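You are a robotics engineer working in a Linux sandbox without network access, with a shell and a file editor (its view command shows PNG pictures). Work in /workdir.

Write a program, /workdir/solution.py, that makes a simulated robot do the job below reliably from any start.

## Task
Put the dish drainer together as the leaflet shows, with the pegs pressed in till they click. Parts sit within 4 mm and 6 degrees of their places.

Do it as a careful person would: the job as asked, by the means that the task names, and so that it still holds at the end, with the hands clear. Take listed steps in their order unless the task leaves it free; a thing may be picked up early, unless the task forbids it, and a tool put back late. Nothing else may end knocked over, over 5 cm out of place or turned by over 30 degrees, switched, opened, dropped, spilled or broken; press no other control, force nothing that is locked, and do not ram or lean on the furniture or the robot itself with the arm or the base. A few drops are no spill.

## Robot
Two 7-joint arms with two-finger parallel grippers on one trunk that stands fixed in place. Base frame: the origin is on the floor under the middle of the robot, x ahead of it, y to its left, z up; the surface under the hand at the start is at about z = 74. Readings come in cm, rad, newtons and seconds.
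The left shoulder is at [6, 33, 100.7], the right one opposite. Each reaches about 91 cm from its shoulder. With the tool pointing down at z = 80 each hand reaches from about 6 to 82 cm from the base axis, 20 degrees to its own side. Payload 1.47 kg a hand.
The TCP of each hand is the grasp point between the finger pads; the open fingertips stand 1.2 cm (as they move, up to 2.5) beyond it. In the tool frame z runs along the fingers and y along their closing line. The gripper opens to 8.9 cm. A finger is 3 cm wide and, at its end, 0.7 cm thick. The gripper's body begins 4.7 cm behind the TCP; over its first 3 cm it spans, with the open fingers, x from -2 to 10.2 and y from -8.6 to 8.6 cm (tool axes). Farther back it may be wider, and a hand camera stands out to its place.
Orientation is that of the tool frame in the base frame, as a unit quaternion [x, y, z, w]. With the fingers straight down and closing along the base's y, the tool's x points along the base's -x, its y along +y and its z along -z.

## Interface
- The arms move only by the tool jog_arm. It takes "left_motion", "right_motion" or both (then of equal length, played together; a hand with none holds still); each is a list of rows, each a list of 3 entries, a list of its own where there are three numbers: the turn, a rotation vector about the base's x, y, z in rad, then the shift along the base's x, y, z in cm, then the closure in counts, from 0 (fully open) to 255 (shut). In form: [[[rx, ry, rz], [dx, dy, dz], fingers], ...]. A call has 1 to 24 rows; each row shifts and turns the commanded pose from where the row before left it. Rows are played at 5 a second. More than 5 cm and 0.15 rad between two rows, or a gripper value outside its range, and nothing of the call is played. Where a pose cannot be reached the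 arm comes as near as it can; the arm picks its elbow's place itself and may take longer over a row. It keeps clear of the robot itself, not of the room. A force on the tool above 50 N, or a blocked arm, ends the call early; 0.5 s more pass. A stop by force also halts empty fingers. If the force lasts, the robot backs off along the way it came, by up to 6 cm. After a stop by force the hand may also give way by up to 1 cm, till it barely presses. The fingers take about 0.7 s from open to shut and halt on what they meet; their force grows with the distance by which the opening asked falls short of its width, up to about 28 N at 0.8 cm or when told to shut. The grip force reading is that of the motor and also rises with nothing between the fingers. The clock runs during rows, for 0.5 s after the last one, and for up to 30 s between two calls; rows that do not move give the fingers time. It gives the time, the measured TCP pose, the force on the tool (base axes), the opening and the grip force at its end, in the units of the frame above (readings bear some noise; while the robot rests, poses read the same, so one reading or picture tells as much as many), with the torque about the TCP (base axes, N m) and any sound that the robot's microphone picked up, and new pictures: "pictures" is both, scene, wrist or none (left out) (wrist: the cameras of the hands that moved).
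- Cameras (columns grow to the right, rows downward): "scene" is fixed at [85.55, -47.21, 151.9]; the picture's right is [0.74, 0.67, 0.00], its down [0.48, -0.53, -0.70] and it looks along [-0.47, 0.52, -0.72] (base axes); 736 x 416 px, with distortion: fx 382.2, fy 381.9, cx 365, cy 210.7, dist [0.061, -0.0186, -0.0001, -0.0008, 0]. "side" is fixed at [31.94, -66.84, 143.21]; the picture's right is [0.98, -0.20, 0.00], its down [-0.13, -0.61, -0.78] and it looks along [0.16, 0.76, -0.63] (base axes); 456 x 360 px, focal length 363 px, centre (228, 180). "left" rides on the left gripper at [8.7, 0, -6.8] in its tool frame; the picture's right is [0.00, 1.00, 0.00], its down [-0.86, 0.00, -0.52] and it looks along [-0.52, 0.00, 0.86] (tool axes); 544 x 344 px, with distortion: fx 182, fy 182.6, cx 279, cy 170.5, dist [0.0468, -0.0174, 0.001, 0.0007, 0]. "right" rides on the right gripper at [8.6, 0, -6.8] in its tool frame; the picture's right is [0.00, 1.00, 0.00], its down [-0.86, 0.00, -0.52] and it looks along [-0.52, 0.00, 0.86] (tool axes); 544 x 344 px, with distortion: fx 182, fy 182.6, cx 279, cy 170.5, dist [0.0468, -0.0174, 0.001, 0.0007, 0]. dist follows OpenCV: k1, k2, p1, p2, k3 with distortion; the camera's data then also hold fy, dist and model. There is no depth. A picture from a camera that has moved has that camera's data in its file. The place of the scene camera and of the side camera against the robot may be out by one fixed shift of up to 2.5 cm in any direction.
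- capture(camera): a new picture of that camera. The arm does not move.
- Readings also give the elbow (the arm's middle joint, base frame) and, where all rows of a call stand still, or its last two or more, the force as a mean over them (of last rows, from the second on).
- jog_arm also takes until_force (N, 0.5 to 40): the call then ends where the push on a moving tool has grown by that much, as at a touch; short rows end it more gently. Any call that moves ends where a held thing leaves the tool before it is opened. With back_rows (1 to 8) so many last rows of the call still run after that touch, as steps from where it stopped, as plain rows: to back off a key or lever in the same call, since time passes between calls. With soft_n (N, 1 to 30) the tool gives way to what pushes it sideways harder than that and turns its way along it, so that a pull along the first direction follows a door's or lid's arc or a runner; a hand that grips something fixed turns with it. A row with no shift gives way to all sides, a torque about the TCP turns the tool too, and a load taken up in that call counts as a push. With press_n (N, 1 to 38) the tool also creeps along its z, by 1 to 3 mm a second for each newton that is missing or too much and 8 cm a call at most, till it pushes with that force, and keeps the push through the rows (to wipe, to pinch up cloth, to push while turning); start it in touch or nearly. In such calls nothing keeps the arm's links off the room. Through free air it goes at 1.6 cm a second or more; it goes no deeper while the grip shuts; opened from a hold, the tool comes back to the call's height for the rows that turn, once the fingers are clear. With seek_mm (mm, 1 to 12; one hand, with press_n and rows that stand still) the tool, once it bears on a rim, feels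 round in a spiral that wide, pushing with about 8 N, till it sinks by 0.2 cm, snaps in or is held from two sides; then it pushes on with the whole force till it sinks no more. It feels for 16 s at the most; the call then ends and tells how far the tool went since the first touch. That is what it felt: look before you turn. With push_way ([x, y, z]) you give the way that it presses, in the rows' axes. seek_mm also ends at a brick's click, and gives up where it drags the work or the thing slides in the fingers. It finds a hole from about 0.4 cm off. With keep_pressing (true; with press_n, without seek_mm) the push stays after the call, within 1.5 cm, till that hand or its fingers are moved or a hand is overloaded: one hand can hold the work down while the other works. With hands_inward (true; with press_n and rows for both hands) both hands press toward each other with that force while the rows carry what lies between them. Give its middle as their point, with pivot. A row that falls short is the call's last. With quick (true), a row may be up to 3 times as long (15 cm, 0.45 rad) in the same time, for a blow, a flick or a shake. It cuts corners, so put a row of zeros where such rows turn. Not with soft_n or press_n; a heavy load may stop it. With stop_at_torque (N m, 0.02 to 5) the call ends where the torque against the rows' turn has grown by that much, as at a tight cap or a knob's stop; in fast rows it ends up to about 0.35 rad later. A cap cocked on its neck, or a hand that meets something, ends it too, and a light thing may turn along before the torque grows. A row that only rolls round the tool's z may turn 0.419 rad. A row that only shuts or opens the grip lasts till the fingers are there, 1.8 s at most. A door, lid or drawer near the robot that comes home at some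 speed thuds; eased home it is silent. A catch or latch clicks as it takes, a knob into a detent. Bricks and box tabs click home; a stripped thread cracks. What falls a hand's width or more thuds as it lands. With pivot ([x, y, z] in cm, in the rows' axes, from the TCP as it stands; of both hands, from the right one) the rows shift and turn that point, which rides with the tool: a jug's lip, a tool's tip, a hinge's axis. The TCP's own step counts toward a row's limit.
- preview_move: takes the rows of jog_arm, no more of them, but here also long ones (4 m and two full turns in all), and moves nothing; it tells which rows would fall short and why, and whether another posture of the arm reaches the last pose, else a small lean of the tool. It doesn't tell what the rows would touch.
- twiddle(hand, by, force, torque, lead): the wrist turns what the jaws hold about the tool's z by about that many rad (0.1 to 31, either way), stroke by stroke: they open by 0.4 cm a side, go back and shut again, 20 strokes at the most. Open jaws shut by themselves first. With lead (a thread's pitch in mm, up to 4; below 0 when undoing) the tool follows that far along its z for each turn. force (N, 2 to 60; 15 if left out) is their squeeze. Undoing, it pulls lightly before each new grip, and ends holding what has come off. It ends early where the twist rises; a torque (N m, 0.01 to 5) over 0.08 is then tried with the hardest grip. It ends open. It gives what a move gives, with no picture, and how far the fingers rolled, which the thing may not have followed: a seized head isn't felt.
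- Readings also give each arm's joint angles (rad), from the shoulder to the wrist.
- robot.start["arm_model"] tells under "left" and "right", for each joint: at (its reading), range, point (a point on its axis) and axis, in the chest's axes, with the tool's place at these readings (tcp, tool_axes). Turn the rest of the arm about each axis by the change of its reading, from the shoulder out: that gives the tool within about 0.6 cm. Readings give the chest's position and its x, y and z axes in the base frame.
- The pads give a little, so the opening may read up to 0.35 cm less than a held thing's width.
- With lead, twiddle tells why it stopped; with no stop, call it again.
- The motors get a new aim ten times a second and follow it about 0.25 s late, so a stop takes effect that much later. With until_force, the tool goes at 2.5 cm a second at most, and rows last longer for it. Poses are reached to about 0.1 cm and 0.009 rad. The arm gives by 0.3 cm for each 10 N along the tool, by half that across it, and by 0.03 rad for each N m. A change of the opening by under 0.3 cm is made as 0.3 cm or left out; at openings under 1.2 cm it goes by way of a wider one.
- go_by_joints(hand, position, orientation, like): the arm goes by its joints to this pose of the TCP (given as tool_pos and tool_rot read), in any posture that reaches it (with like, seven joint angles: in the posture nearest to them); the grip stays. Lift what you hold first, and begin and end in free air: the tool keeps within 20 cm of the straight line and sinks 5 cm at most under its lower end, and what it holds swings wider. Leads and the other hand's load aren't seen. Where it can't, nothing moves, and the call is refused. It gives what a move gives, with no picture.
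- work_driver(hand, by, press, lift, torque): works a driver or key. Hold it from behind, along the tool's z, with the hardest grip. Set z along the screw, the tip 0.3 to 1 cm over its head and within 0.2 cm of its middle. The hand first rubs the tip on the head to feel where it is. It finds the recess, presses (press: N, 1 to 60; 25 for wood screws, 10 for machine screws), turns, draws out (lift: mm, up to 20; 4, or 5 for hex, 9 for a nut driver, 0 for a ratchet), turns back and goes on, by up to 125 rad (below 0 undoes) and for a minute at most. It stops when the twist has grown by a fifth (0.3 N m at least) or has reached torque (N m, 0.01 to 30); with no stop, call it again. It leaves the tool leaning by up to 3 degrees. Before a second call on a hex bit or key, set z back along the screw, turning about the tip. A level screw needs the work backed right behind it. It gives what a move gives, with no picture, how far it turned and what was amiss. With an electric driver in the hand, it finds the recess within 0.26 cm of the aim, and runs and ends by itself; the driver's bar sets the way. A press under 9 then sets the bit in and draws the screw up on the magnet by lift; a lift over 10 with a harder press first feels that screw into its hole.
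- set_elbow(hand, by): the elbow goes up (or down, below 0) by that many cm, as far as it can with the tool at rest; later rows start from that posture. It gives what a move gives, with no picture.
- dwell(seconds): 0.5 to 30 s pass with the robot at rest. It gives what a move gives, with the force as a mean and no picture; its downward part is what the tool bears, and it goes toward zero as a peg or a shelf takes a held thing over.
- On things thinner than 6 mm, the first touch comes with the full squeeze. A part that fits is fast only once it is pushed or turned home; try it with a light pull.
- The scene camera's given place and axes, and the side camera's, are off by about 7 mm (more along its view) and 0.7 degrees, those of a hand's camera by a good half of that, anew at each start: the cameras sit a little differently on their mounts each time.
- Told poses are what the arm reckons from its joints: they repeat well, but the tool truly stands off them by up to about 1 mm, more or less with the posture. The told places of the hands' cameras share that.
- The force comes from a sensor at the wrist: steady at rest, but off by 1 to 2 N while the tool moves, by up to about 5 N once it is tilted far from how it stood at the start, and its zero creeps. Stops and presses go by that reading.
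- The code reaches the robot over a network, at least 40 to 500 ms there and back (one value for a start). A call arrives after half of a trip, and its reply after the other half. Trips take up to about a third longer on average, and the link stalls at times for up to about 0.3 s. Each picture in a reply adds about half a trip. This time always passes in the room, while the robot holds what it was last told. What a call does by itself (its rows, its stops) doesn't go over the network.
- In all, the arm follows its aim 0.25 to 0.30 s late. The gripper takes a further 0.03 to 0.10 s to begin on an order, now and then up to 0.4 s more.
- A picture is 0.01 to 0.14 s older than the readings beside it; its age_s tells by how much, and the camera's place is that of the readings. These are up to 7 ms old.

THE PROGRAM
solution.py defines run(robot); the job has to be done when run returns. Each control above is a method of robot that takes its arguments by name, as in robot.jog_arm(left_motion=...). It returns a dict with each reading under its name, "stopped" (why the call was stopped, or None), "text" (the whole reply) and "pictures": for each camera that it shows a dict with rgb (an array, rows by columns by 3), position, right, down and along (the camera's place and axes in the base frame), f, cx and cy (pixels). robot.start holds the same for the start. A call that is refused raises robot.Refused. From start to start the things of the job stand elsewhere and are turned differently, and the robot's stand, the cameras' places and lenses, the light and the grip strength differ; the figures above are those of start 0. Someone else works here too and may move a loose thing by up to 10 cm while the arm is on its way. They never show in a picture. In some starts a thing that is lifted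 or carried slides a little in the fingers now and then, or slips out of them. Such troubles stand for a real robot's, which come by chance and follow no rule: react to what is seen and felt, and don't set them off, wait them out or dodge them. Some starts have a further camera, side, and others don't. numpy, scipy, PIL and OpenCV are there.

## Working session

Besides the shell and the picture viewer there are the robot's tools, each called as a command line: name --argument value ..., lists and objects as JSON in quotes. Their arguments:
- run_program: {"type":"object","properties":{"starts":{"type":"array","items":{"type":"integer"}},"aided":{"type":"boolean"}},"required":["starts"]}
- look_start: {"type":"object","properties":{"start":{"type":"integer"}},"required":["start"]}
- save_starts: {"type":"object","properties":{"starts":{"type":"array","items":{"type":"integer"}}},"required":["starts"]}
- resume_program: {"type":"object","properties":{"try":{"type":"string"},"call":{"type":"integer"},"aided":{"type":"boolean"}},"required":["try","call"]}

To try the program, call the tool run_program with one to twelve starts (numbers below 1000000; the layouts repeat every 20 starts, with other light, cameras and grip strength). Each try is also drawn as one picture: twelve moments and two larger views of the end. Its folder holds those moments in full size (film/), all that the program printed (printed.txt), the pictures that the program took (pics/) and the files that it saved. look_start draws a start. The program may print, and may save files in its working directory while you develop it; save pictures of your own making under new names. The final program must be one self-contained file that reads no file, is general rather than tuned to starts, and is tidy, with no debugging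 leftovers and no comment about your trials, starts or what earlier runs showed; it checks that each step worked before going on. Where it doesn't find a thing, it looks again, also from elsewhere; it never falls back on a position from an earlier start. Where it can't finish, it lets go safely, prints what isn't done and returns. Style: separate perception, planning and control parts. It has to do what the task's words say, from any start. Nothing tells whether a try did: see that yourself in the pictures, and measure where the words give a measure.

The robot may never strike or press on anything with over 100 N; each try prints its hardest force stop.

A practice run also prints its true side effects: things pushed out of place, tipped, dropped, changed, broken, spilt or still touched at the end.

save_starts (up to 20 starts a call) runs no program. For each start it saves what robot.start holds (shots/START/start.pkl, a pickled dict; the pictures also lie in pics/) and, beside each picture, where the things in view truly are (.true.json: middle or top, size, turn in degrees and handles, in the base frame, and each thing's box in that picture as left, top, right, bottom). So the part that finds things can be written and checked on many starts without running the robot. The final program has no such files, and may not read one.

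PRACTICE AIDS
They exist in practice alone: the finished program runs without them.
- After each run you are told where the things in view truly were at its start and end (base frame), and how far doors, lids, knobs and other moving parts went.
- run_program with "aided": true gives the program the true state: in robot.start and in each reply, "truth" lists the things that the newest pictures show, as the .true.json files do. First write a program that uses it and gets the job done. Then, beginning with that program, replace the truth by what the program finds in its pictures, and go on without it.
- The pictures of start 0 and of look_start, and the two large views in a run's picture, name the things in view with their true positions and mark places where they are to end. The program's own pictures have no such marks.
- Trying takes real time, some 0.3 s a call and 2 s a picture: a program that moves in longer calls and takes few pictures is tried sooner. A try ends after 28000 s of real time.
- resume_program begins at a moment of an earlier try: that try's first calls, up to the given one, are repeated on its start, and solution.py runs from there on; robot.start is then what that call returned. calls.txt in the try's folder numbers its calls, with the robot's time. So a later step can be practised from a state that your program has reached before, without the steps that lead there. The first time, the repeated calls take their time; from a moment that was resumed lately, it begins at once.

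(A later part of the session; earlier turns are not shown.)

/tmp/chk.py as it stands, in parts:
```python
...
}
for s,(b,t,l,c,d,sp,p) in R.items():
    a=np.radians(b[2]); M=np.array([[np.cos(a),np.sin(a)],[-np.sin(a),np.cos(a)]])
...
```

```bash
cd /workdir; cat src/f_job.py | grep -v '#DBG' | head -420
```

```text
# ========================================================================================= the job

def facing_like(pose, earlier):
    """A rectangle's pose, turned half round if that is more like its earlier one."""
    return pose if earlier is None or angle_between(pose, earlier) < 90 else pose @ turn("z", 180)


def lean_of(hoop, pose):
    """By how many degrees a fitted hoop that is seen at `pose` leans along its y, judged by its bar."""
    _, y, z = carry(inv(hoop.pose) @ pose, hoop.kind.hold)
    return math.degrees(math.atan2(y, z - 1))


class Lookout:
    """Takes the hands' cameras to where they can see, and keeps the world up to date."""
    # For the left hand, and mirrored for the right: the place looked at, the camera's azimuth and its slant.
    OVERVIEWS = [[((50, 33), 0, -10), ((58, 3), 0, -20), ((48, 20), -90, -5)],
                 [((45, 45), 20, 0), ((48, 8), -45, -10), ((66, 18), 0, -25)]]
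    SWEEPS = [grid((38, 60), range(-60, 61, 24)), grid((32, 50, 68), range(-48, 49, 24))]       # the places looked at in a search

    def __init__(self, world, arms):
        self.world, self.arms = world, arms
        self.hints = []             # places where missing parts were last known to be
        self.just_lost = False      # a part has got away since the last search
        self.sweeps = itertools.cycle(self.SWEEPS)
        self.disagreement = None    # between the working hand's and the watching hand's camera on where the base is

    def park(self, arm):
        if not arm.parked:
            place = shift(24, 52 * arm.side, self.world.table + 34) @ tool_down(45 * arm.side)
            arm.travel(place, Terrain(self.world))
            arm.parked = gap(arm.pose, place) < 15

    def go(self, arm, goal):
        """Moves one arm, after the other has made room."""
        terrain = Terrain(self.world)
        self.park(arm.other)
        if not arm.load:        # a load is only taken up so high if the arm can't get there otherwise
            arm.untwist(terrain)
        return arm.travel(goal, terrain) or arm.untwist(terrain) and arm.travel(goal, terrain)

    def tour(self, arm, poses):
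        if poses and angle_between(arm.pose, poses[-1]) < angle_between(arm.pose, poses[0]):
            poses = poses[::-1]
        views = []
        for pose in poses:
            self.go(arm, pose)
            views.append(arm.look())
        return views

    def around(self, arm, targets, distance, count, slants=(20,)):
        return self.tour(arm, viewpoints(arm, Terrain(self.world), arm.body, targets, distance, count, slants))

    def nearest(self, point):
        return min(self.arms.values(), key=lambda arm: norm(arm.shoulder[:2] - point[:2]))

    def missing(self):
        """The kinds of which a part is neither known to be on the table nor in a hand."""
        known = [part.kind for part in self.world.parts] + [arm.load for arm in self.arms.values()]
        kinds = [kind for kind, _ in STEPS]
        return [kind for kind in dict.fromkeys(kinds) if known.count(kind) < kinds.count(kind)]

    def survey(self):
        """Finds the base, the boards, the leaflet and the loose parts anew."""
        world = self.world
        for arm in self.arms.values() if world.leaflet is not None else ():     # far out, an arm can't rise as high as the leaflet
            world.unknown = PARTS_HEIGHT
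            self.park(arm)
        world.unknown = LEAFLET_HEIGHT
        base, boards = self.overview()
        self.hints += [part.centre for part in world.parts if part.seat is None and not part.in_holder]
        world.parts, world.unknown = world.seated(), PARTS_HEIGHT
        world.move_base(facing_like(base, world.base))
        arms = list(self.arms.values())[::-1]
        for arm in arms:
            if not arm.camera.calibrated:
                self.calibrate(arm)
            elif arm is arms[0]:
                self.measure_base(arm, self.around(arm, [carry(world.base, (0, 0, 2))], 24, 3), (1.5, 1.0, 0.5, 0.25))
            for board in boards:
                if self.nearest(board[:3, 3]) is arm:
                    self.inspect_board(arm, board)
        if world.hoop_board is None or world.cup_board is None:
            raise Trouble("the two boards couldn't be told apart")
        world.unknown = 0

    def overview(self):
        """The rough poses of the base and of the boards."""
        world, views = self.world, []
        for spots in self.OVERVIEWS:
            for arm in self.arms.values():
                poses = [looking_at((x, y * arm.side, world.table), 46, azimuth * arm.side, off) for (x, y), azimuth, off in spots]
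                views += self.tour(arm, [Terrain(world).hover(pose, arm.body) for pose in poses])
                learn_table([view for view in views if view.camera is arm.camera], world.table)
            survey = Survey(views, world.table, *WORK_AREA, 1.0, 22)
            bases, boards = find_rectangles(survey, "base", BASE_HALF, 2, 1), find_rectangles(survey, "wood", BOARD_HALF, 1, 2)
            world.leaflet = find_leaflet(views, world.table)
            if bases and len(boards) == 2 and world.leaflet is not None:
                break
        if not bases or len(boards) < 2:
            raise Trouble("the base and the two boards weren't all found")
        return bases[0], boards

    def calibrate(self, arm):
        world, views = self.world, []
        for count in (7, 5):
            views += self.around(arm, carry(world.base, [(5, 0, 2), (-5, 0, 2)]), 22, count, (20, 45, -8))
            base = calibrate(views, orient_base(views, world.base))
            if base is not None:
                world.move_base(base)
                return
        raise Trouble(f"the {arm.hand} camera couldn't be calibrated on the base")

    def inspect_board(self, arm, board):
        """Measures a board, tells which of the two it is, and finds its parts."""
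        world = self.world
        views = self.around(arm, [carry(board, (0, 0, 3))], 32, 5, (15, 25))
        fit = fit_board(views, board)
        if fit.share < 0.4:
            raise Trouble("a board isn't where it was")
        board = world.flat(fit.pose)
        if world.cup_board is None:
            ways = [pose for pose in (board, board @ turn("z", 180)) if len(parts_in_holders(views, pose, [PEG], PEG_HOLDERS)) > 1]
        else:
            ways = [facing_like(board, world.cup_board)] if gap(board, world.cup_board) < 15 else []
        if not ways:
            world.hoop_board = board
            world.parts += parts_in_holders(views, board, HOOPS, HOOP_SLOTS)
            return
        world.cup_board = board = ways[0]
        world.parts += parts_in_holders(views, board, [PEG], PEG_HOLDERS) + parts_in_holders(views, board, [DIVIDER], [DIVIDER_SLOT])
        for kind in (CUP, SPOUT):
            fit = find_free(views, world, kind, board[:2, 3], 27) if kind in self.missing() else None
            if fit and (kind is SPOUT or mouth_contrast(views, fit.pose, None) > 0):
                world.parts.append(Part(kind, fit.pose))

    def check_holders(self, views, spot):
        """Finds the parts that have dropped back into the holders near a place."""
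        world = self.world
        for kinds, holder in world.empty_holders():
            kinds = [kind for kind in kinds if kind in self.missing()]
            for part in parts_in_holders(views, holder, kinds, [np.eye(4)]) if kinds and norm((holder[:3, 3] - spot)[:2]) < 14 else ():
                fit = fit_upright(views, part.kind, part.pose, world.part_cloud())
                if fit.share > 0.55 and fit.matched > 30:
                    world.parts.append(replace(part, pose=fit.pose))

    def check_cup(self, spot):
        """Finds the divider if it has got into the fitted cup near a place."""
        world = self.world
        for cup in world.seated():
            if cup.kind is CUP and DIVIDER in self.missing() and norm((cup.centre - spot)[:2]) < 14:
                mouth = carry(cup.pose, (0, 0, CUP.size[2] - 1))
                fit = find_in_cup(self.around(self.nearest(mouth), [mouth], 18, 5, (15, 30)), cup.pose, world.obstacles())
                if fit:
                    world.add_found(DIVIDER, fit.pose)

    def search_near(self, spot, distance=27):
        """Looks about a place on the table for the parts that are missing, however they lie."""
        world = self.world
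        spot = np.r_[np.clip(spot[:2], (32, -66), (72, 66)), world.table + 2]
        world.unknown = PARTS_HEIGHT
        views = self.around(self.nearest(spot), [spot], distance, 6, (15, 35))
        if norm(spot - world.base[:3, 3]) < 22:
            self.measure_base(self.nearest(spot), views, (1.5, 1.0, 0.5, 0.25))
        self.check_holders(views, spot)
        self.check_cup(spot)
        for kind in sorted(self.missing(), key=lambda kind: -np.prod(kind.size)):
            while kind in self.missing() and len(views) > 2:
                fit = find_anyhow(views, world, kind, spot, 22)
                centre = carry(fit.pose, kind.middle)
                if fit.share < 0.5 or not on_work_table(views, world, centre):
                    break
                close = self.around(self.nearest(centre), [centre], 20, 6, (45, 20))
                fit = find_anyhow(close + views * (len(close) < 4), world, kind, centre, 10)
                if fit.share < (0.62 if kind.shade == "green" else 0.72) or fit.matched < 60:
                    break
                world.add_found(kind, fit.pose)
        world.unknown = 0

    def note_loss(self, place):
        self.hints.append(place)
        self.just_lost = True

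    def search(self, needed):
        """Looks for missing parts at the hinted places, and then, with free hands, all over the table for the needed kind."""
        start, just_lost, self.just_lost = (self.hints or [self.world.base[:3, 3]])[-1], self.just_lost, False
        while self.hints and self.missing():
            self.search_near(self.hints.pop())
        self.hints = []
        if needed not in self.missing() or any(arm.load for arm in self.arms.values()) or self.world.loose(needed) and not just_lost:
            return
        for spot in sorted(next(self.sweeps), key=lambda spot: norm(spot - start[:2])):
            if needed in self.missing():
                self.search_near(spot, 30 if abs(spot[1]) < 50 else 38)

    def measure_part(self, part, views):
        """Updates a loose part's pose from close views."""
        world, kind = self.world, part.kind
        if part.seat is not None:
            return
        if part.in_holder:
            fit = fit_upright(views, kind, part.pose, world.part_cloud([part]))
        else:
            views = [view.without(world.lookalikes(kind, [part])) for view in views]
            fit = fit_free(views, world, kind, part.pose, world.obstacles([part]), (0.6, 0.3) if part.astray else (1.2, 0.6, 0.3))
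        latest = part_marks(views[-1], kind, fit.pose, 0.25, world.obstacles([part]), -1 if part.astray else kind.size[2] - 3)
        gone = latest.sought > 60 and latest.matched(fit.pose) < 0.1 * latest.sought
        if gone or fit.share < 0.38 or fit.matched < 11:
            raise Trouble(f"the {kind.name} isn't where it was")
        part.pose = world.rested(kind, fit.pose) if part.astray else fit.pose

    def fit_base(self, arm, views, reaches=(1.0, 0.5, 0.25)):
        """The base's Fit in some views, in which the arm's load may be in the way."""
        world, load = self.world, arm.load and carry(arm.held, arm.load.cloud)
        return fit_base(views, world.base, world.free_bores(), world.part_cloud(), load, reaches)

    def measure_base(self, arm, views, reaches=(1.0, 0.5, 0.25)):
        world, fit = self.world, self.fit_base(arm, views, reaches)
        if fit.share < 0.45 or fit.matched < 15:
            raise Trouble("the base isn't where it was")
        world.move_base(fit.pose)

    def post_watcher(self, arm):
        """Brings the other hand's camera to where it sees the arm's load from the side, if there is such a place."""
        terrain, self.disagreement = Terrain(self.world), None
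        pose = watching(arm.other, terrain, arm, carry(arm.pose @ arm.held, arm.load.middle))
        if pose is not None:
            arm.other.travel(pose, terrain)

    def side_views(self, arm):
        """What the other hand's camera sees of the arm's work, if it is watching. It also notices if the base has been pushed."""
        world = self.world
        if arm.other.parked:
            return []
        view = arm.other.look().without_hand(arm.pose, gripper_boxes(arm.opening))
        view.tool = arm.pose
        if self.disagreement is not None:
            view = view.moved(self.disagreement)
        fit = self.fit_base(arm, [view])
        if fit.share > 0.5 and fit.matched > 30:
            if self.disagreement is None:
                self.disagreement = world.base @ inv(fit.pose)
                return [view.moved(self.disagreement)]
            if norm(carry(fit.pose, BORES) - carry(world.base, BORES), axis=1).max() > 0.15:
                world.move_base(fit.pose)
        return [view]

    def measure_load(self, arm, own, others=()):
        """Updates how the part sits in the hand."""
        world, kind, into_tool = self.world, arm.load, inv(arm.pose)
        others = [view.without(world.lookalikes(kind)).moved(into_tool) for view in others]
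        fit = fit_in_hand(own.moved(into_tool), others, kind, arm.held, arm.hold.pivot(kind), carry(into_tool, world.obstacles()))
        arm.hold = replace(arm.hold, tool_in_part=inv(fit.pose))

    def measure_offered(self, giver, views):
        """The pose of the giver's load as the other hand's camera sees it."""
        kind, pose = giver.load, giver.pose @ giver.held
        views = [view.without_hand(giver.pose, gripper_boxes(giver.opening)) for view in views]
        pivot = giver.hold.pivot(kind)
        fits = [fit_part(views, kind, pose, pivot, (0.02, 0.02, 0.02, 0.2, 0.2, 0.2), (0.5, 0.3, 0.2))]
        if fits[0].share < 0.75:
            changes = [turn("y", pitch) for pitch in range(-75, 76, 15)] + [turn("x", roll) for roll in range(-80, 81, 10) if kind in HOOPS]
            fits += [fit_part(views, kind, pose @ pivot @ change @ inv(pivot), pivot, (0.15, 0.15, 0.03, 0.7, 0.2, 0.7), (1.3, 0.8, 0.5, 0.3, 0.2))
                     for change in changes]
        fit = max(fits, key=lambda fit: fit.matched * fit.share)
        if fit.share < 0.6 or fit.matched * fit.share < 6:
            raise Trouble(f"the {kind.name} can't be made out in the {giver.hand} hand")
        giver.hold = replace(giver.hold, tool_in_part=inv(fit.pose) @ giver.pose)
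        return fit.pose

    def standing(self, part, views):
        """A fitted part's pose if the views show it in its seat, else None."""
        kind, world = part.kind, self.world
        views = [view.without(world.lookalikes(kind, [part])) for view in views] if kind in HOOPS else views
        above = {PEG: 1.7, DIVIDER: 8.3, SPOUT: -1}.get(kind, 2.0)
        lean = 0.03 if kind in (*HOOPS, SPOUT) else 0.01
        guesses = [part.pose @ shift(z=1) @ turn("x", angle) @ shift(z=-1) for angle in ((0, 4, -4) if kind in HOOPS and len(views) > 2 else (0,))]
        fits = [fit_part(views, kind, guess, shift(z=1), (lean, lean, 0.01, 0.1, 0.1, 0.15), (0.6, 0.3, 0.2), world.obstacles([part]), above)
                for guess in guesses]
        fit = max(fits, key=lambda fit: fit.matched)
        limits = {CUP: (0.3, 0.3, 0.32), DIVIDER: (0.5, 0.22, 0.4)}.get(kind, (0.5, 0.5, 0.4))
        offset = (carry(inv(part.pose) @ fit.pose, kind.middle) - kind.middle) / limits
        return fit.pose if fit.share > 0.55 and fit.matched > 15 and norm(offset[:2]) < 1 and offset[2] < 1 else None

    def confirm(self, arm, part, views):
        """A fitted part's pose as the views show it, or else a look from all round. If it isn't in its seat, it counts as lost."""
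        pose = self.standing(part, views)
        if pose is None:
            pose = self.standing(part, self.around(arm, [part.centre], 20, 4, (20, 40)))
        if pose is None:
            self.world.parts.remove(part)
            raise Slip(f"the {part.kind.name} isn't in its seat", part.centre)
        return pose

    def inspect_drainer(self):
        """Checks that all the fitted parts are still in their seats. Returns (part, its pose as seen) for each."""
        world = self.world
        arm = self.nearest(world.base[:3, 3])
        views = self.around(arm, carry(world.base, [(7, 0, 5), (-5, 0, 5)]), 26, 6, (20, 40))
        self.measure_base(arm, views)
        return [(part, self.confirm(self.nearest(part.centre), part, views)) for part in world.seated()]


class Job:
    """Fits the parts one by one, checking each, and looks again when something goes wrong."""
    MOST_SETBACKS, MOST_ACTIONS = 8, 80     # for one step
    INNER_PECKS = ring(0.15, 0, 8)[[0, 4, 2, 6, 1, 5, 3, 7], :2]
    OUTER_PECKS = ring(0.28, 0, 8)[:, :2]

    def __init__(self, robot):
        self.link = Link(robot)
        self.arms = {hand: Arm(self.link, hand) for hand in ("left", "right")}
        self.world = World()
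        self.planner = Planner(self.world, self.arms)
        self.lookout = Lookout(self.world, self.arms)
        self.surveyed = False

    def run(self):
        world, planner = self.world, self.planner
        actions, fewest, finished = 0, len(STEPS), False
        while not finished and actions < self.MOST_ACTIONS and planner.setbacks < self.MOST_SETBACKS:
            actions += 1
            try:
                self.catch_up()
                if world.open_steps():
                    self.advance(*world.open_steps()[0])
                else:
                    self.check_result()
                    finished = True
            except Slip as slip:
                print(f"Searching, as {slip}.")
                self.lookout.note_loss(slip.place)
            except Trouble as trouble:
                print(f"Looking again, as {trouble}.")
                self.surveyed = False
                planner.setbacks += 1
            if len(world.open_steps()) < fewest:
                actions, fewest, planner.setbacks = 0, len(world.open_steps()), 0
        self.finish()

    def catch_up(self):
        """Brings what is known of the table up to date."""
        if not self.surveyed:
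            self.lookout.survey()
            self.surveyed = True
        if self.world.open_steps():
            self.lookout.search(self.world.open_steps()[0][0])

    def check_result(self):
        """Inspects the finished drainer, and stands up the tall hoops that lean."""
        for _ in range(3):
            leaning = [(part, pose) for part, pose in self.lookout.inspect_drainer() if part.kind is TALL_HOOP and abs(lean_of(part, pose)) > 2.8]
            plans = [(part, pose, self.planner.level_pick(part)) for part, pose in leaning]
            if not any(plan for _, _, plan in plans):
                return
            for part, pose, plan in plans:
                if plan:
                    self.straighten(plan.arm, plan.hold, part, pose)

    def finish(self):
        """Frees and clears the hands, and tells what is left undone."""
        for action, arm in itertools.product((self.put_away, self.lookout.park), self.arms.values()):
            try:
                action(arm)
            except Trouble as trouble:
                print(f"While clearing the hands, {trouble}.")
        undone = [kind.name for kind, _ in self.world.open_steps()]
        print("Not fitted: " + ", ".join(undone) if undone else "All parts are fitted.")

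    def advance(self, kind, seat):
        """Takes the next action toward one of the leaflet's steps."""
        arm = next((arm for arm in self.arms.values() if arm.load), None)
        if arm is None:
            return self.fetch(kind, seat)
        if arm.load is not kind:
            return self.put_away(arm)
        target = self.planner.best_target(arm, alike(kind, self.world.base @ seat)) if arm.hold.fitting else None
        if target is None:
            return self.hand_over(arm, seat)
        return self.insert(arm, inv(self.world.base) @ target)

    def fetch(self, kind, seat):
        """Takes up a part for the seat, or clears something out of its way."""
        if not self.world.loose(kind):
            self.planner.setbacks += 3      # the whole table has been searched
            raise Trouble(f"the {kind.name} wasn't found")
        move = self.planner.next_move(kind, seat)
        if move is None:
            raise Trouble(f"the {kind.name} can't be brought to its place")
        part, plan = move
        self.take(part, plan)
        if plan.target is not None:
            self.put_down(plan.arm, plan.target)

    def take(self, part, plan):
        """Picks the part up."""
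        arm, hold, kind, lookout = plan.arm, plan.hold, part.kind, self.lookout
        views, planned_height = [], over_floor(self.world, part.pose @ hold.tool_in_part, hold.width)
        if part.astray or part.seat is None and kind in (CUP, SPOUT, DIVIDER):
            views = lookout.around(arm, [part.centre], 17, 3, (30,))
            lookout.measure_part(part, views)

        def before(distance):
            return shift(*(distance * hold.way(part.pose))) @ part.pose @ hold.tool_in_part

        terrain, body = Terrain(self.world), hand_body(plan.opening)
        clear = next((distance for distance in range(4, 20) if terrain.lift(before(distance), body) == 0), 20)
        arm.open_to(plan.opening)
        if not lookout.go(arm, before(clear)):
            raise Trouble(f"the hand didn't get to the {kind.name}")
        views.append(arm.look())
        lookout.measure_part(part, views)
        arm.settle(before(clear), tolerance=0.15)
        on_floor = min(planned_height, over_floor(self.world, before(0), hold.width)) < 0.3 and not hold.fitting
        try:
            if arm.slide(before(0.5 * on_floor)[:3, 3] - arm.pose[:3, 3], 0.6, until_force=4):
                raise Trouble(f"the hand met something on its way to the {kind.name}")
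            views.append(arm.look())
            lookout.measure_part(part, views)
```

run_program --starts '[220,221,222,223,224,225,226,227,228,229]' --aided false

```text
start 220: the program ran to its end; ended at 897 s after 584 calls; force stops 0; side effects: none; picture: runs/047_start220/film.png
truly, at the start (base frame, cm): drainer base middle [45.8, 7.7, 75.6], turned -165.0 degrees; tall hoop middle [57.5, 53.1, 79.8], turned -96.0 degrees; tall hoop middle [55.9, 38.2, 79.8], turned -96.0 degrees; tall hoop middle [41.6, 47.2, 79.8], turned -96.0 degrees; tall hoop middle [40.8, 39.7, 79.8], turned -96.0 degrees; low hoop middle [56.7, 45.6, 78.1], turned -96.0 degrees; low hoop middle [42.3, 54.7, 78.1], turned -96.0 degrees; cutlery cup middle [35.3, -16.5, 79.6], turned 44.0 degrees; cup divider middle [40.5, -30.7, 80.5], turned -87.0 degrees; drain spout middle [53.1, -31.5, 76.0], turned 34.0 degrees; glass peg middle [60.8, -16.3, 80.8], turned 93.0 degrees; glass peg middle [61.1, -22.7, 80.8], turned 93.0 degrees; glass peg middle [61.4, -29.2, 80.8], turned 93.0 degrees; cutlery cup board middle [50.2, -24.8, 75.7], turned -87.0 degrees; hoop board middle [49.1, 46.4, 75.6], turned -96.0 degrees
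truly, at the end (base frame, cm): drainer base middle [45.8, 7.8, 75.6], turned -165.0 degrees; tall hoop middle [49.2, 5.5, 79.8], turned -165.0 degrees; tall hoop middle [52.7, 6.5, 79.8], turned -165.0 degrees; tall hoop middle [56.2, 7.4, 79.8], turned -165.0 degrees; tall hoop middle [59.6, 8.3, 79.8], turned -165.0 degrees; low hoop middle [42.2, 3.7, 78.1], turned -165.0 degrees; low hoop middle [45.7, 4.6, 78.1], turned -165.0 degrees; cutlery cup middle [36.1, 0.9, 79.6], turned -165.0 degrees; cup divider middle [36.1, 0.9, 80.9], turned -165.0 degrees; drain spout middle [27.1, 8.6, 75.9], turned -165.0 degrees; glass peg middle [55.0, 17.9, 81.0], turned 104.0 degrees; glass peg middle [46.8, 15.8, 81.0], turned 44.0 degrees; glass peg middle [38.6, 13.6, 81.0], turned 45.0 degrees; hoop board middle [49.1, 46.4, 75.6], turned -96.0 degrees; pepperoni pizza slice middle [51.5, -55.0, 76.0], turned -87.0 degrees
All parts are fitted.

start 221: the program ran to its end; ended at 2505 s after 1299 calls; force stops 0; side effects: none; picture: runs/047_start221/film.png
truly, at the start (base frame, cm): drainer base middle [60.3, 1.8, 75.6], turned -15.0 degrees; tall hoop middle [72.0, 42.1, 79.8], turned -90.0 degrees; tall hoop middle [72.0, 27.1, 79.8], turned -90.0 degrees; tall hoop middle [56.8, 34.6, 79.8], turned -90.0 degrees; tall hoop middle [56.8, 27.1, 79.8], turned -90.0 degrees; low hoop middle [72.0, 34.6, 78.1], turned -90.0 degrees; low hoop middle [56.8, 42.1, 78.1], turned -90.0 degrees; cutlery cup middle [44.9, -23.6, 79.4], turned 158.0 degrees; cup divider middle [51.4, -40.0, 80.5], turned -92.0 degrees; drain spout middle [60.5, -44.4, 76.0], turned -148.0 degrees; glass peg middle [72.9, -27.2, 80.8], turned 88.0 degrees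; glass peg middle [72.6, -33.7, 80.8], turned 88.0 degrees; glass peg middle [72.4, -40.2, 80.8], turned 88.0 degrees; cutlery cup board middle [61.6, -34.8, 75.7], turned -92.0 degrees
truly, at the end (base frame, cm): drainer base middle [60.0, 1.8, 75.6], turned -16.0 degrees; tall hoop middle [58.3, 5.4, 79.8], turned 164.0 degrees; tall hoop middle [54.8, 6.4, 79.8], turned 164.0 degrees; tall hoop middle [51.3, 7.3, 79.8], turned 164.0 degrees; tall hoop middle [47.8, 8.3, 79.8], turned -16.0 degrees; low hoop middle [65.2, 3.5, 78.1], turned -16.0 degrees; low hoop middle [61.7, 4.4, 78.1], turned -16.0 degrees; cutlery cup middle [71.9, 2.8, 79.6], turned -16.0 degrees; cup divider middle [71.8, 2.8, 80.9], turned -16.0 degrees; drain spout middle [75.7, -8.4, 75.9], turned -16.0 degrees; glass peg middle [46.9, -2.2, 81.0], turned 75.0 degrees; glass peg middle [63.4, -6.8, 81.0], turned -114.0 degrees; glass peg middle [55.2, -4.5, 81.0], turned 74.0 degrees
Looking again, as the spout isn't where it was.
Searching, as the tall hoop slipped out of the fingers.
Searching, as the tall hoop slipped out of the fingers.
Looking again, as the cup doesn't go into its seat.
All parts are fitted.

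start 222: the program ran to its end; ended at 942 s after 623 calls; force stops 0; side effects: none; picture: runs/047_start222/film.png
truly, at the start (base frame, cm): drainer base middle [46.2, -8.8, 75.6], turned -104.0 degrees; tall hoop middle [58.0, 35.3, 79.8], turned -87.0 degrees; tall hoop middle [58.7, 20.3, 79.8], turned -87.0 degrees; tall hoop middle [43.2, 27.1, 79.8], turned -87.0 degrees; tall hoop middle [43.6, 19.6, 79.8], turned -87.0 degrees; low hoop middle [58.4, 27.8, 78.1], turned -87.0 degrees; low hoop middle [42.8, 34.5, 78.1], turned -87.0 degrees; cutlery cup middle [32.3, -42.2, 79.6], turned 100.0 degrees; cup divider middle [35.1, -49.5, 80.5], turned -88.0 degrees; drain spout middle [49.6, -32.8, 76.0], turned -67.0 degrees; glass peg middle [55.5, -35.1, 80.8], turned 92.0 degrees; glass peg middle [55.8, -41.6, 80.8], turned 92.0 degrees; glass peg middle [56.1, -48.1, 80.8], turned 92.0 degrees; hoop board middle [50.8, 27.4, 75.6], turned -87.0 degrees; cutlery cup board middle [44.8, -43.6, 75.7], turned -88.0 degrees; leaflet middle [77.2, -16.6, 87.3], turned -97.0 degrees
truly, at the end (base frame, cm): drainer base middle [46.2, -8.8, 75.6], turned -104.0 degrees; tall hoop middle [49.8, -6.9, 79.8], turned -104.0 degrees; tall hoop middle [50.6, -3.4, 79.8], turned -104.0 degrees; tall hoop middle [51.5, 0.1, 79.8], turned -104.0 degrees; tall hoop middle [52.4, 3.5, 79.8], turned -104.0 degrees; low hoop middle [47.9, -13.9, 78.1], turned -104.0 degrees; low hoop middle [48.9, -10.4, 78.1], turned -104.0 degrees; cutlery cup middle [47.5, -20.6, 79.6], turned 76.0 degrees; cup divider middle [47.5, -20.5, 80.9], turned 76.0 degrees; drain spout middle [36.4, -24.8, 75.9], turned -104.0 degrees; glass peg middle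 [41.8, 4.2, 81.0], turned 46.0 degrees; glass peg middle [39.7, -4.0, 81.0], turned 46.0 degrees; glass peg middle [37.6, -12.2, 81.0], turned 46.0 degrees; cutlery cup board middle [44.8, -43.6, 75.7], turned -88.0 degrees
All parts are fitted.

start 223: the program ran to its end; ended at 946 s after 601 calls; force stops 0; side effects: none; picture: runs/047_start223/film.png
truly, at the start (base frame, cm): drainer base middle [48.8, -8.8, 75.6], turned 88.0 degrees; tall hoop middle [59.9, 32.5, 79.8], turned -94.0 degrees; tall hoop middle [59.0, 17.5, 79.8], turned -94.0 degrees; tall hoop middle [44.3, 25.9, 79.8], turned -94.0 degrees; tall hoop middle [43.8, 18.5, 79.8], turned -94.0 degrees; low hoop middle [59.5, 25.0, 78.1], turned -94.0 degrees; low hoop middle [44.8, 33.4, 78.1], turned -94.0 degrees; cutlery cup middle [38.1, -32.6, 79.6], turned -156.0 degrees; cup divider middle [40.8, -46.5, 80.5], turned -93.0 degrees; drain spout middle [53.6, -49.1, 76.0], turned -119.0 degrees; glass peg middle [62.4, -34.1, 80.8], turned 87.0 degrees; glass peg middle [62.1, -40.6, 80.8], turned 87.0 degrees; glass peg middle [61.8, -47.1, 80.8], turned 87.0 degrees; cutlery cup board middle [51.0, -41.5, 75.7], turned -93.0 degrees; hoop board middle [51.9, 25.5, 75.6], turned -94.0 degrees
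truly, at the end (base frame, cm): drainer base middle [48.7, -9.0, 75.6], turned 88.0 degrees; tall hoop middle [45.7, -11.6, 79.8], turned -92.0 degrees; tall hoop middle [45.5, -15.2, 79.8], turned -92.0 degrees; tall hoop middle [45.4, -18.7, 79.8], turned -92.0 degrees; tall hoop middle [45.3, -22.4, 79.8], turned -92.0 degrees; low hoop middle [45.9, -4.4, 78.1], turned -92.0 degrees; low hoop middle [45.8, -8.0, 78.1], turned -93.0 degrees; cutlery cup middle [44.9, 2.4, 79.6], turned -92.0 degrees; cup divider middle [44.9, 2.5, 80.9], turned 88.0 degrees; drain spout middle [54.9, 8.7, 75.9], turned 88.0 degrees; glass peg middle [55.8, -20.7, 81.0], turned 178.0 degrees; glass peg middle [56.1, -12.2, 81.0], turned 179.0 degrees; glass peg middle [56.4, -3.6, 81.0], turned 179.0 degrees; cutlery cup board middle [51.0, -41.5, 75.7], turned -93.0 degrees
All parts are fitted.

start 224: the program ran to its end; ended at 1092 s after 732 calls; force stops 0; side effects: none; picture: runs/047_start224/film.png
truly, at the start (base frame, cm): drainer base middle [48.6, 4.2, 75.6], turned -88.0 degrees; tall hoop middle [54.1, 45.4, 79.8], turned -93.0 degrees; tall hoop middle [53.2, 30.5, 79.8], turned -93.0 degrees; tall hoop middle [38.5, 38.8, 79.8], turned -93.0 degrees; tall hoop middle [38.0, 31.3, 79.8], turned -93.0 degrees; low hoop middle [53.6, 37.9, 78.1], turned -93.0 degrees; low hoop middle [38.9, 46.3, 78.1], turned -93.0 degrees; cutlery cup middle [37.4, -21.8, 79.6], turned -49.0 degrees; cup divider middle [36.9, -34.0, 80.5], turned -90.0 degrees; drain spout middle [41.5, -36.7, 76.0], turned -6.0 degrees; glass peg middle [57.8, -20.3, 80.8], turned 90.0 degrees; glass peg middle [57.8, -26.8, 80.8], turned 90.0 degrees; glass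 peg middle [57.9, -33.3, 80.8], turned 90.0 degrees; hoop board middle [46.1, 38.4, 75.6], turned -93.0 degrees; cutlery cup board middle [46.9, -28.4, 75.7], turned -90.0 degrees; leaflet middle [74.7, 4.6, 87.3], turned -89.0 degrees
truly, at the end (base frame, cm): drainer base middle [48.6, 4.2, 75.6], turned -88.0 degrees; tall hoop middle [51.4, 7.0, 79.8], turned -88.0 degrees; tall hoop middle [51.3, 10.6, 79.8], turned -88.0 degrees; tall hoop middle [51.1, 14.1, 79.8], turned -88.0 degrees; tall hoop middle [51.0, 17.8, 79.8], turned -88.0 degrees; low hoop middle [51.7, -0.2, 78.1], turned -88.0 degrees; low hoop middle [51.6, 3.4, 78.1], turned -88.0 degrees; cutlery cup middle [53.2, -6.8, 79.6], turned -88.0 degrees; cup divider middle [53.2, -6.8, 80.9], turned -88.0 degrees; drain spout middle [43.7, -13.9, 75.9], turned -88.0 degrees; glass peg middle [40.7, 15.4, 81.0], turned 62.0 degrees; glass peg middle [41.0, 6.9, 81.0], turned 63.0 degrees; glass peg middle [41.3, -1.5, 81.0], turned 33.0 degrees; hoop board middle [46.1, 38.4, 75.6], turned -93.0 degrees; pepperoni pizza slice middle [51.5, -60.0, 76.0], turned -87.0 degrees
Searching, as the tall hoop slipped out of the fingers.
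Searching, as the divider slipped out of the fingers.
All parts are fitted.

start 225: the program ran to its end; ended at 1056 s after 623 calls; force stops 0; side effects: none; picture: runs/047_start225/film.png
truly, at the start (base frame, cm): drainer base middle [38.5, 0.8, 75.6], turned -91.0 degrees; tall hoop middle [51.5, 40.2, 79.8], turned -85.0 degrees; tall hoop middle [52.7, 25.3, 79.8], turned -85.0 degrees; tall hoop middle [37.0, 31.5, 79.8], turned -85.0 degrees; tall hoop middle [37.6, 24.1, 79.8], turned -85.0 degrees; low hoop middle [52.1, 32.8, 78.1], turned -85.0 degrees; low hoop middle [36.3, 39.0, 78.1], turned -85.0 degrees; cutlery cup middle [52.0, -51.2, 79.5], turned -58.0 degrees; cup divider middle [30.0, -45.4, 80.5], turned -86.0 degrees; drain spout middle [29.6, -34.0, 76.0], turned 11.0 degrees; glass peg middle [49.9, -30.3, 80.8], turned 94.0 degrees; glass peg middle [50.4, -36.8, 80.8], turned 94.0 degrees; glass peg middle [50.9, -43.3, 80.8], turned 94.0 degrees; leaflet middle [67.7, -9.0, 87.3], turned -92.0 degrees; hoop board middle [44.5, 32.1, 75.6], turned -85.0 degrees; cutlery cup board middle [39.6, -39.1, 75.7], turned -86.0 degrees
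truly, at the end (base frame, cm): drainer base middle [38.5, 0.8, 75.6], turned -91.0 degrees; tall hoop middle [41.6, 3.4, 79.8], turned -91.0 degrees; tall hoop middle [41.7, 7.0, 79.8], turned -91.0 degrees; tall hoop middle [41.7, 10.6, 79.8], turned -91.0 degrees; tall hoop middle [41.8, 14.2, 79.8], turned -91.0 degrees; low hoop middle [41.4, -3.8, 78.1], turned -91.0 degrees; low hoop middle [41.5, -0.2, 78.1], turned -91.0 degrees; cutlery cup middle [42.4, -10.5, 79.6], turned -91.0 degrees; cup divider middle [42.4, -10.6, 80.9], turned 89.0 degrees; drain spout middle [32.7, -17.0, 75.9], turned -91.0 degrees; glass peg middle [31.3, 12.4, 81.0], turned 59.0 degrees; glass peg middle [31.2, 4.0, 81.0], turned 59.0 degrees; glass peg middle [31.2, -4.6, 81.0], turned 59.0 degrees; cutlery cup board middle [39.6, -39.1, 75.7], turned -86.0 degrees; pepperoni pizza slice middle [46.5, -70.0, 76.0], turned -87.0 degrees; hoop board middle [44.5, 32.1, 75.6], turned -85.0 degrees
All parts are fitted.

start 226: the program ran to its end; ended at 814 s after 545 calls; force stops 0; side effects: none; picture: runs/047_start226/film.png
truly, at the start (base frame, cm): drainer base middle [51.3, -9.1, 75.6], turned -34.0 degrees; tall hoop middle [63.0, 34.0, 79.8], turned -93.0 degrees; tall hoop middle [62.1, 19.0, 79.8], turned -93.0 degrees; tall hoop middle [47.4, 27.4, 79.8], turned -93.0 degrees; tall hoop middle [46.9, 19.9, 79.8], turned -93.0 degrees; low hoop middle [62.5, 26.5, 78.1], turned -93.0 degrees; low hoop middle [47.8, 34.9, 78.1], turned -93.0 degrees; cutlery cup middle [47.8, -32.7, 79.6], turned 93.0 degrees; cup divider middle [42.3, -46.8, 80.5], turned -92.0 degrees; drain spout middle [57.3, -50.7, 76.0], turned -23.0 degrees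; glass peg middle [63.8, -34.1, 80.8], turned 88.0 degrees; glass peg middle [63.6, -40.6, 80.8], turned 88.0 degrees; glass peg middle [63.3, -47.1, 80.8], turned 88.0 degrees; cutlery cup board middle [52.5, -41.6, 75.7], turned -92.0 degrees; hoop board middle [55.0, 26.9, 75.6], turned -93.0 degrees
truly, at the end (base frame, cm): drainer base middle [51.3, -9.1, 75.6], turned -34.0 degrees; tall hoop middle [50.8, -5.1, 79.8], turned -34.0 degrees; tall hoop middle [47.8, -3.1, 79.8], turned -34.0 degrees; tall hoop middle [44.8, -1.1, 79.8], turned -34.0 degrees; tall hoop middle [41.8, 0.9, 79.8], turned -34.0 degrees; low hoop middle [56.8, -9.2, 78.1], turned -34.0 degrees; low hoop middle [53.7, -7.2, 78.1], turned 145.0 degrees; cutlery cup middle [63.0, -12.0, 79.6], turned 146.0 degrees; cup divider middle [63.1, -12.0, 80.9], turned -34.0 degrees; drain spout middle [63.1, -23.7, 75.9], turned -34.0 degrees; glass peg middle [37.7, -8.8, 81.0], turned 56.0 degrees; glass peg middle [44.7, -13.5, 81.0], turned 56.0 degrees; glass peg middle [51.8, -18.3, 81.0], turned 56.0 degrees
All parts are fitted.

start 227: the program ran to its end; ended at 1381 s after 676 calls; force stops 0; side effects: none; picture: runs/047_start227/film.png
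truly, at the start (base frame, cm): drainer base middle [47.1, 9.9, 75.6], turned 162.0 degrees; tall hoop middle [53.9, 51.5, 79.8], turned -103.0 degrees; tall hoop middle [50.4, 36.9, 79.8], turned -103.0 degrees; tall hoop middle [37.4, 47.7, 79.8], turned -103.0 degrees; tall hoop middle [35.6, 40.4, 79.8], turned -103.0 degrees; low hoop middle [52.1, 44.2, 78.1], turned -103.0 degrees; low hoop middle [39.1, 55.0, 78.1], turned -103.0 degrees; cutlery cup middle [56.1, -32.6, 79.6], turned 89.0 degrees; cup divider middle [37.5, -29.2, 80.5], turned -83.0 degrees; drain spout middle [39.0, -9.3, 75.1], turned -2.0 degrees; glass peg middle [56.8, -13.4, 80.8], turned 97.0 degrees; glass peg middle [57.6, -19.8, 80.8], turned 97.0 degrees; glass peg middle [58.3, -26.3, 80.8], turned 97.0 degrees; hoop board middle [44.8, 45.9, 75.6], turned -103.0 degrees; cutlery cup board middle [46.8, -22.6, 75.7], turned -83.0 degrees; leaflet middle [77.7, 7.4, 87.3], turned -89.0 degrees
truly, at the end (base frame, cm): drainer base middle [47.1, 9.9, 75.6], turned 162.0 degrees; tall hoop middle [48.8, 6.2, 79.8], turned -18.0 degrees; tall hoop middle [52.2, 5.0, 79.8], turned -18.0 degrees; tall hoop middle [55.6, 4.0, 79.8], turned 162.0 degrees; tall hoop middle [59.0, 2.8, 79.8], turned 162.0 degrees; low hoop middle [45.3, 7.3, 78.1], turned 162.0 degrees; low hoop middle [41.9, 8.5, 78.1], turned 162.0 degrees; cutlery cup middle [35.3, 9.4, 79.6], turned 162.0 degrees; cup divider middle [35.3, 9.4, 80.9], turned 162.0 degrees; drain spout middle [31.8, 20.7, 75.9], turned 162.0 degrees; glass peg middle [60.4, 13.4, 81.0], turned 101.0 degrees; glass peg middle [52.3, 16.0, 81.0], turned 71.0 degrees; glass peg middle [44.2, 18.7, 81.0], turned 42.0 degrees; hoop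 board middle [44.8, 45.9, 75.6], turned -103.0 degrees; pepperoni pizza slice middle [51.5, -55.0, 76.0], turned -87.0 degrees
Looking again, as the spout isn't where it was.
All parts are fitted.

start 228: the program ran to its end; ended at 928 s after 627 calls; force stops 0; side effects: none; picture: runs/047_start228/film.png
truly, at the start (base frame, cm): drainer base middle [50.8, 12.5, 75.6], turned -87.0 degrees; tall hoop middle [57.2, 54.1, 79.8], turned -80.0 degrees; tall hoop middle [59.8, 39.3, 79.8], turned -80.0 degrees; tall hoop middle [43.6, 44.0, 79.8], turned -80.0 degrees; tall hoop middle [44.9, 36.6, 79.8], turned -80.0 degrees; low hoop middle [58.5, 46.7, 78.1], turned -80.0 degrees; low hoop middle [42.2, 51.4, 78.1], turned -80.0 degrees; cutlery cup middle [49.1, -9.4, 79.4], turned -24.0 degrees; cup divider middle [41.5, -29.0, 80.5], turned -90.0 degrees; drain spout middle [53.4, -32.3, 76.0], turned -127.0 degrees; glass peg middle [62.5, -15.5, 80.8], turned 90.0 degrees; glass peg middle [62.5, -22.0, 80.8], turned 90.0 degrees; glass peg middle [62.5, -28.5, 80.8], turned 90.0 degrees; cutlery cup board middle [51.5, -23.5, 75.7], turned -90.0 degrees; hoop board middle [51.0, 45.4, 75.6], turned -80.0 degrees
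truly, at the end (base frame, cm): drainer base middle [50.8, 12.5, 75.6], turned -87.0 degrees; tall hoop middle [53.6, 15.3, 79.8], turned -87.0 degrees; tall hoop middle [53.5, 18.9, 79.8], turned -87.0 degrees; tall hoop middle [53.4, 22.5, 79.8], turned -87.0 degrees; tall hoop middle [53.2, 26.1, 79.8], turned -87.0 degrees; low hoop middle [54.0, 8.1, 78.1], turned -87.0 degrees; low hoop middle [53.8, 11.7, 78.1], turned -87.0 degrees; cutlery cup middle [55.5, 1.6, 79.6], turned -87.0 degrees; cup divider middle [55.5, 1.6, 80.9], turned -87.0 degrees; drain spout middle [46.1, -5.6, 75.9], turned -87.0 degrees; glass peg middle [42.9, 23.7, 81.0], turned -58.0 degrees; glass peg middle [43.2, 15.2, 81.0], turned 62.0 degrees; glass peg middle [43.7, 6.7, 81.0], turned 63.0 degrees; hoop board middle [51.0, 45.4, 75.6], turned -80.0 degrees
All parts are fitted.

start 229: the program ran to its end; ended at 1122 s after 731 calls; force stops 0; side effects: none; picture: runs/047_start229/film.png
truly, at the start (base frame, cm): drainer base middle [41.0, -10.2, 75.6], turned -161.0 degrees; tall hoop middle [49.0, 38.8, 79.8], turned -90.0 degrees; tall hoop middle [49.1, 23.8, 79.8], turned -90.0 degrees; tall hoop middle [33.9, 31.3, 79.8], turned -90.0 degrees; tall hoop middle [33.9, 23.8, 79.8], turned -90.0 degrees; low hoop middle [49.1, 31.3, 78.1], turned -90.0 degrees; low hoop middle [33.8, 38.8, 78.1], turned -90.0 degrees; cutlery cup middle [41.4, -43.2, 79.6], turned -117.0 degrees; cup divider middle [31.5, -44.0, 80.5], turned -90.0 degrees; drain spout middle [58.7, -36.9, 75.5], turned 87.0 degrees; glass peg middle [52.5, -30.5, 80.8], turned 90.0 degrees; glass peg middle [52.5, -37.0, 80.8], turned 90.0 degrees; glass peg middle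 [52.5, -43.5, 80.8], turned 90.0 degrees; leaflet middle [71.6, -8.4, 87.3], turned -88.0 degrees; cutlery cup board middle [41.5, -38.5, 75.7], turned -90.0 degrees; hoop board middle [41.5, 31.3, 75.6], turned -90.0 degrees
truly, at the end (base frame, cm): drainer base middle [40.8, -9.9, 75.6], turned -161.0 degrees; tall hoop middle [44.3, -11.9, 79.8], turned -161.0 degrees; tall hoop middle [47.7, -10.7, 79.8], turned -161.0 degrees; tall hoop middle [51.1, -9.6, 79.8], turned -161.0 degrees; tall hoop middle [54.5, -8.3, 79.8], turned -161.0 degrees; low hoop middle [37.5, -14.2, 78.1], turned -161.0 degrees; low hoop middle [40.9, -13.0, 78.1], turned -161.0 degrees; cutlery cup middle [31.7, -17.6, 79.6], turned 19.0 degrees; cup divider middle [31.8, -17.6, 80.9], turned 19.0 degrees; drain spout middle [22.1, -10.6, 75.9], turned -161.0 degrees; glass peg middle [49.2, 0.9, 81.0], turned 48.0 degrees; glass peg middle [41.2, -1.9, 81.0], turned 49.0 degrees; glass peg middle [33.1, -4.7, 81.0], turned 49.0 degrees; cutlery cup board middle [41.5, -38.5, 75.7], turned -90.0 degrees; hoop board middle [41.5, 31.3, 75.6], turned -90.0 degrees
All parts are fitted.
```

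```bash
cd /workdir; cmp solution.py /tmp/solution_046.py && cmp solution.py runs/047_start221/solution.py && echo same
python3 - <<'E'
src=open('/tmp/chk.py').read()
tail=src[src.index('for s,(b'):]
import numpy as np
R={
220:((45.8,7.8,-165),[(49.2,5.5,79.8,-165),(52.7,6.5,79.8,-165),(56.2,7.4,79.8,-165),(59.6,8.3,79.8,-165)],[(42.2,3.7,78.1,-165),(45.7,4.6,78.1,-165)],(36.1,0.9,79.6,-165),(36.1,0.9,80.9,-165),(27.1,8.6,75.9,-165),[(55.0,17.9,81),(46.8,15.8,81),(38.6,13.6,81)]),
221:((60.0,1.8,-16),[(58.3,5.4,79.8,164),(54.8,6.4,79.8,164),(51.3,7.3,79.8,164),(47.8,8.3,79.8,-16)],[(65.2,3.5,78.1,-16),(61.7,4.4,78.1,-16)],(71.9,2.8,79.6,-16),(71.8,2.8,80.9,-16),(75.7,-8.4,75.9,-16),[(46.9,-2.2,81),(63.4,-6.8,81),(55.2,-4.5,81)]),
222:((46.2,-8.8,-104),[(49.8,-6.9,79.8,-104),(50.6,-3.4,79.8,-104),(51.5,0.1,79.8,-104),(52.4,3.5,79.8,-104)],[(47.9,-13.9,78.1,-104),(48.9,-10.4,78.1,-104)],(47.5,-20.6,79.6,76),(47.5,-20.5,80.9,76),(36.4,-24.8,75.9,-104),[(41.8,4.2,81),(39.7,-4.0,81),(37.6,-12.2,81)]),
223:((48.7,-9.0,88),[(45.7,-11.6,79.8,-92),(45.5,-15.2,79.8,-92),(45.4,-18.7,79.8,-92),(45.3,-22.4,79.8,-92)],[(45.9,-4.4,78.1,-92),(45.8,-8.0,78.1,-93)],(44.9,2.4,79.6,-92),(44.9,2.5,80.9,88),(54.9,8.7,75.9,88),[(55.8,-20.7,81),(56.1,-12.2,81),(56.4,-3.6,81)]),
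224:((48.6,4.2,-88),[(51.4,7.0,79.8,-88),(51.3,10.6,79.8,-88),(51.1,14.1,79.8,-88),(51.0,17.8,79.8,-88)],[(51.7,-0.2,78.1,-88),(51.6,3.4,78.1,-88)],(53.2,-6.8,79.6,-88),(53.2,-6.8,80.9,-88),(43.7,-13.9,75.9,-88),[(40.7,15.4,81),(41.0,6.9,81),(41.3,-1.5,81)]),
225:((38.5,0.8,-91),[(41.6,3.4,79.8,-91),(41.7,7.0,79.8,-91),(41.7,10.6,79.8,-91),(41.8,14.2,79.8,-91)],[(41.4,-3.8,78.1,-91),(41.5,-0.2,78.1,-91)],(42.4,-10.5,79.6,-91),(42.4,-10.6,80.9,89),(32.7,-17.0,75.9,-91),[(31.3,12.4,81),(31.2,4.0,81),(31.2,-4.6,81)]),
226:((51.3,-9.1,-34),[(50.8,-5.1,79.8,-34),(47.8,-3.1,79.8,-34),(44.8,-1.1,79.8,-34),(41.8,0.9,79.8,-34)],[(56.8,-9.2,78.1,-34),(53.7,-7.2,78.1,145)],(63.0,-12.0,79.6,146),(63.1,-12.0,80.9,-34),(63.1,-23.7,75.9,-34),[(37.7,-8.8,81),(44.7,-13.5,81),(51.8,-18.3,81)]),
227:((47.1,9.9,162),[(48.8,6.2,79.8,-18),(52.2,5.0,79.8,-18),(55.6,4.0,79.8,162),(59.0,2.8,79.8,162)],[(45.3,7.3,78.1,162),(41.9,8.5,78.1,162)],(35.3,9.4,79.6,162),(35.3,9.4,80.9,162),(31.8,20.7,75.9,162),[(60.4,13.4,81),(52.3,16.0,81),(44.2,18.7,81)]),
228:((50.8,12.5,-87),[(53.6,15.3,79.8,-87),(53.5,18.9,79.8,-87),(53.4,22.5,79.8,-87),(53.2,26.1,79.8,-87)],[(54.0,8.1,78.1,-87),(53.8,11.7,78.1,-87)],(55.5,1.6,79.6,-87),(55.5,1.6,80.9,-87),(46.1,-5.6,75.9,-87),[(42.9,23.7,81),(43.2,15.2,81),(43.7,6.7,81)]),
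229:((40.8,-9.9,-161),[(44.3,-11.9,79.8,-161),(47.7,-10.7,79.8,-161),(51.1,-9.6,79.8,-161),(54.5,-8.3,79.8,-161)],[(37.5,-14.2,78.1,-161),(40.9,-13.0,78.1,-161)],(31.7,-17.6,79.6,19),(31.8,-17.6,80.9,19),(22.1,-10.6,75.9,-161),[(49.2,0.9,81),(41.2,-1.9,81),(33.1,-4.7,81)]),
}
exec(tail)
E
```

```text
same
220 mm tall 1.0 low 0.7 cup 0.6 div 0.6 spout 1.2 pegs 1.0 deg 0
221 mm tall 1.2 low 0.7 cup 0.6 div 1.3 spout 0.2 pegs 2.0 deg 0
222 mm tall 0.8 low 1.2 cup 1.1 div 1.9 spout 1.4 pegs 1.3 deg 0
223 mm tall 1.0 low 0.7 cup 0.6 div 1.6 spout 0.8 pegs 1.7 deg 1
224 mm tall 1.8 low 0.6 cup 0.5 div 0.5 spout 0.3 pegs 0.6 deg 0
225 mm tall 1.0 low 0.5 cup 1.1 div 1.7 spout 0.1 pegs 2.7 deg 0
226 mm tall 0.6 low 1.2 cup 1.4 div 2.0 spout 0.5 pegs 1.4 deg 1
227 mm tall 1.1 low 0.6 cup 1.5 div 1.5 spout 0.4 pegs 0.9 deg 0
228 mm tall 1.3 low 0.7 cup 1.0 div 1.0 spout 1.6 pegs 1.9 deg 0
229 mm tall 0.9 low 0.4 cup 1.5 div 2.4 spout 0.7 pegs 1.0 deg 0
```

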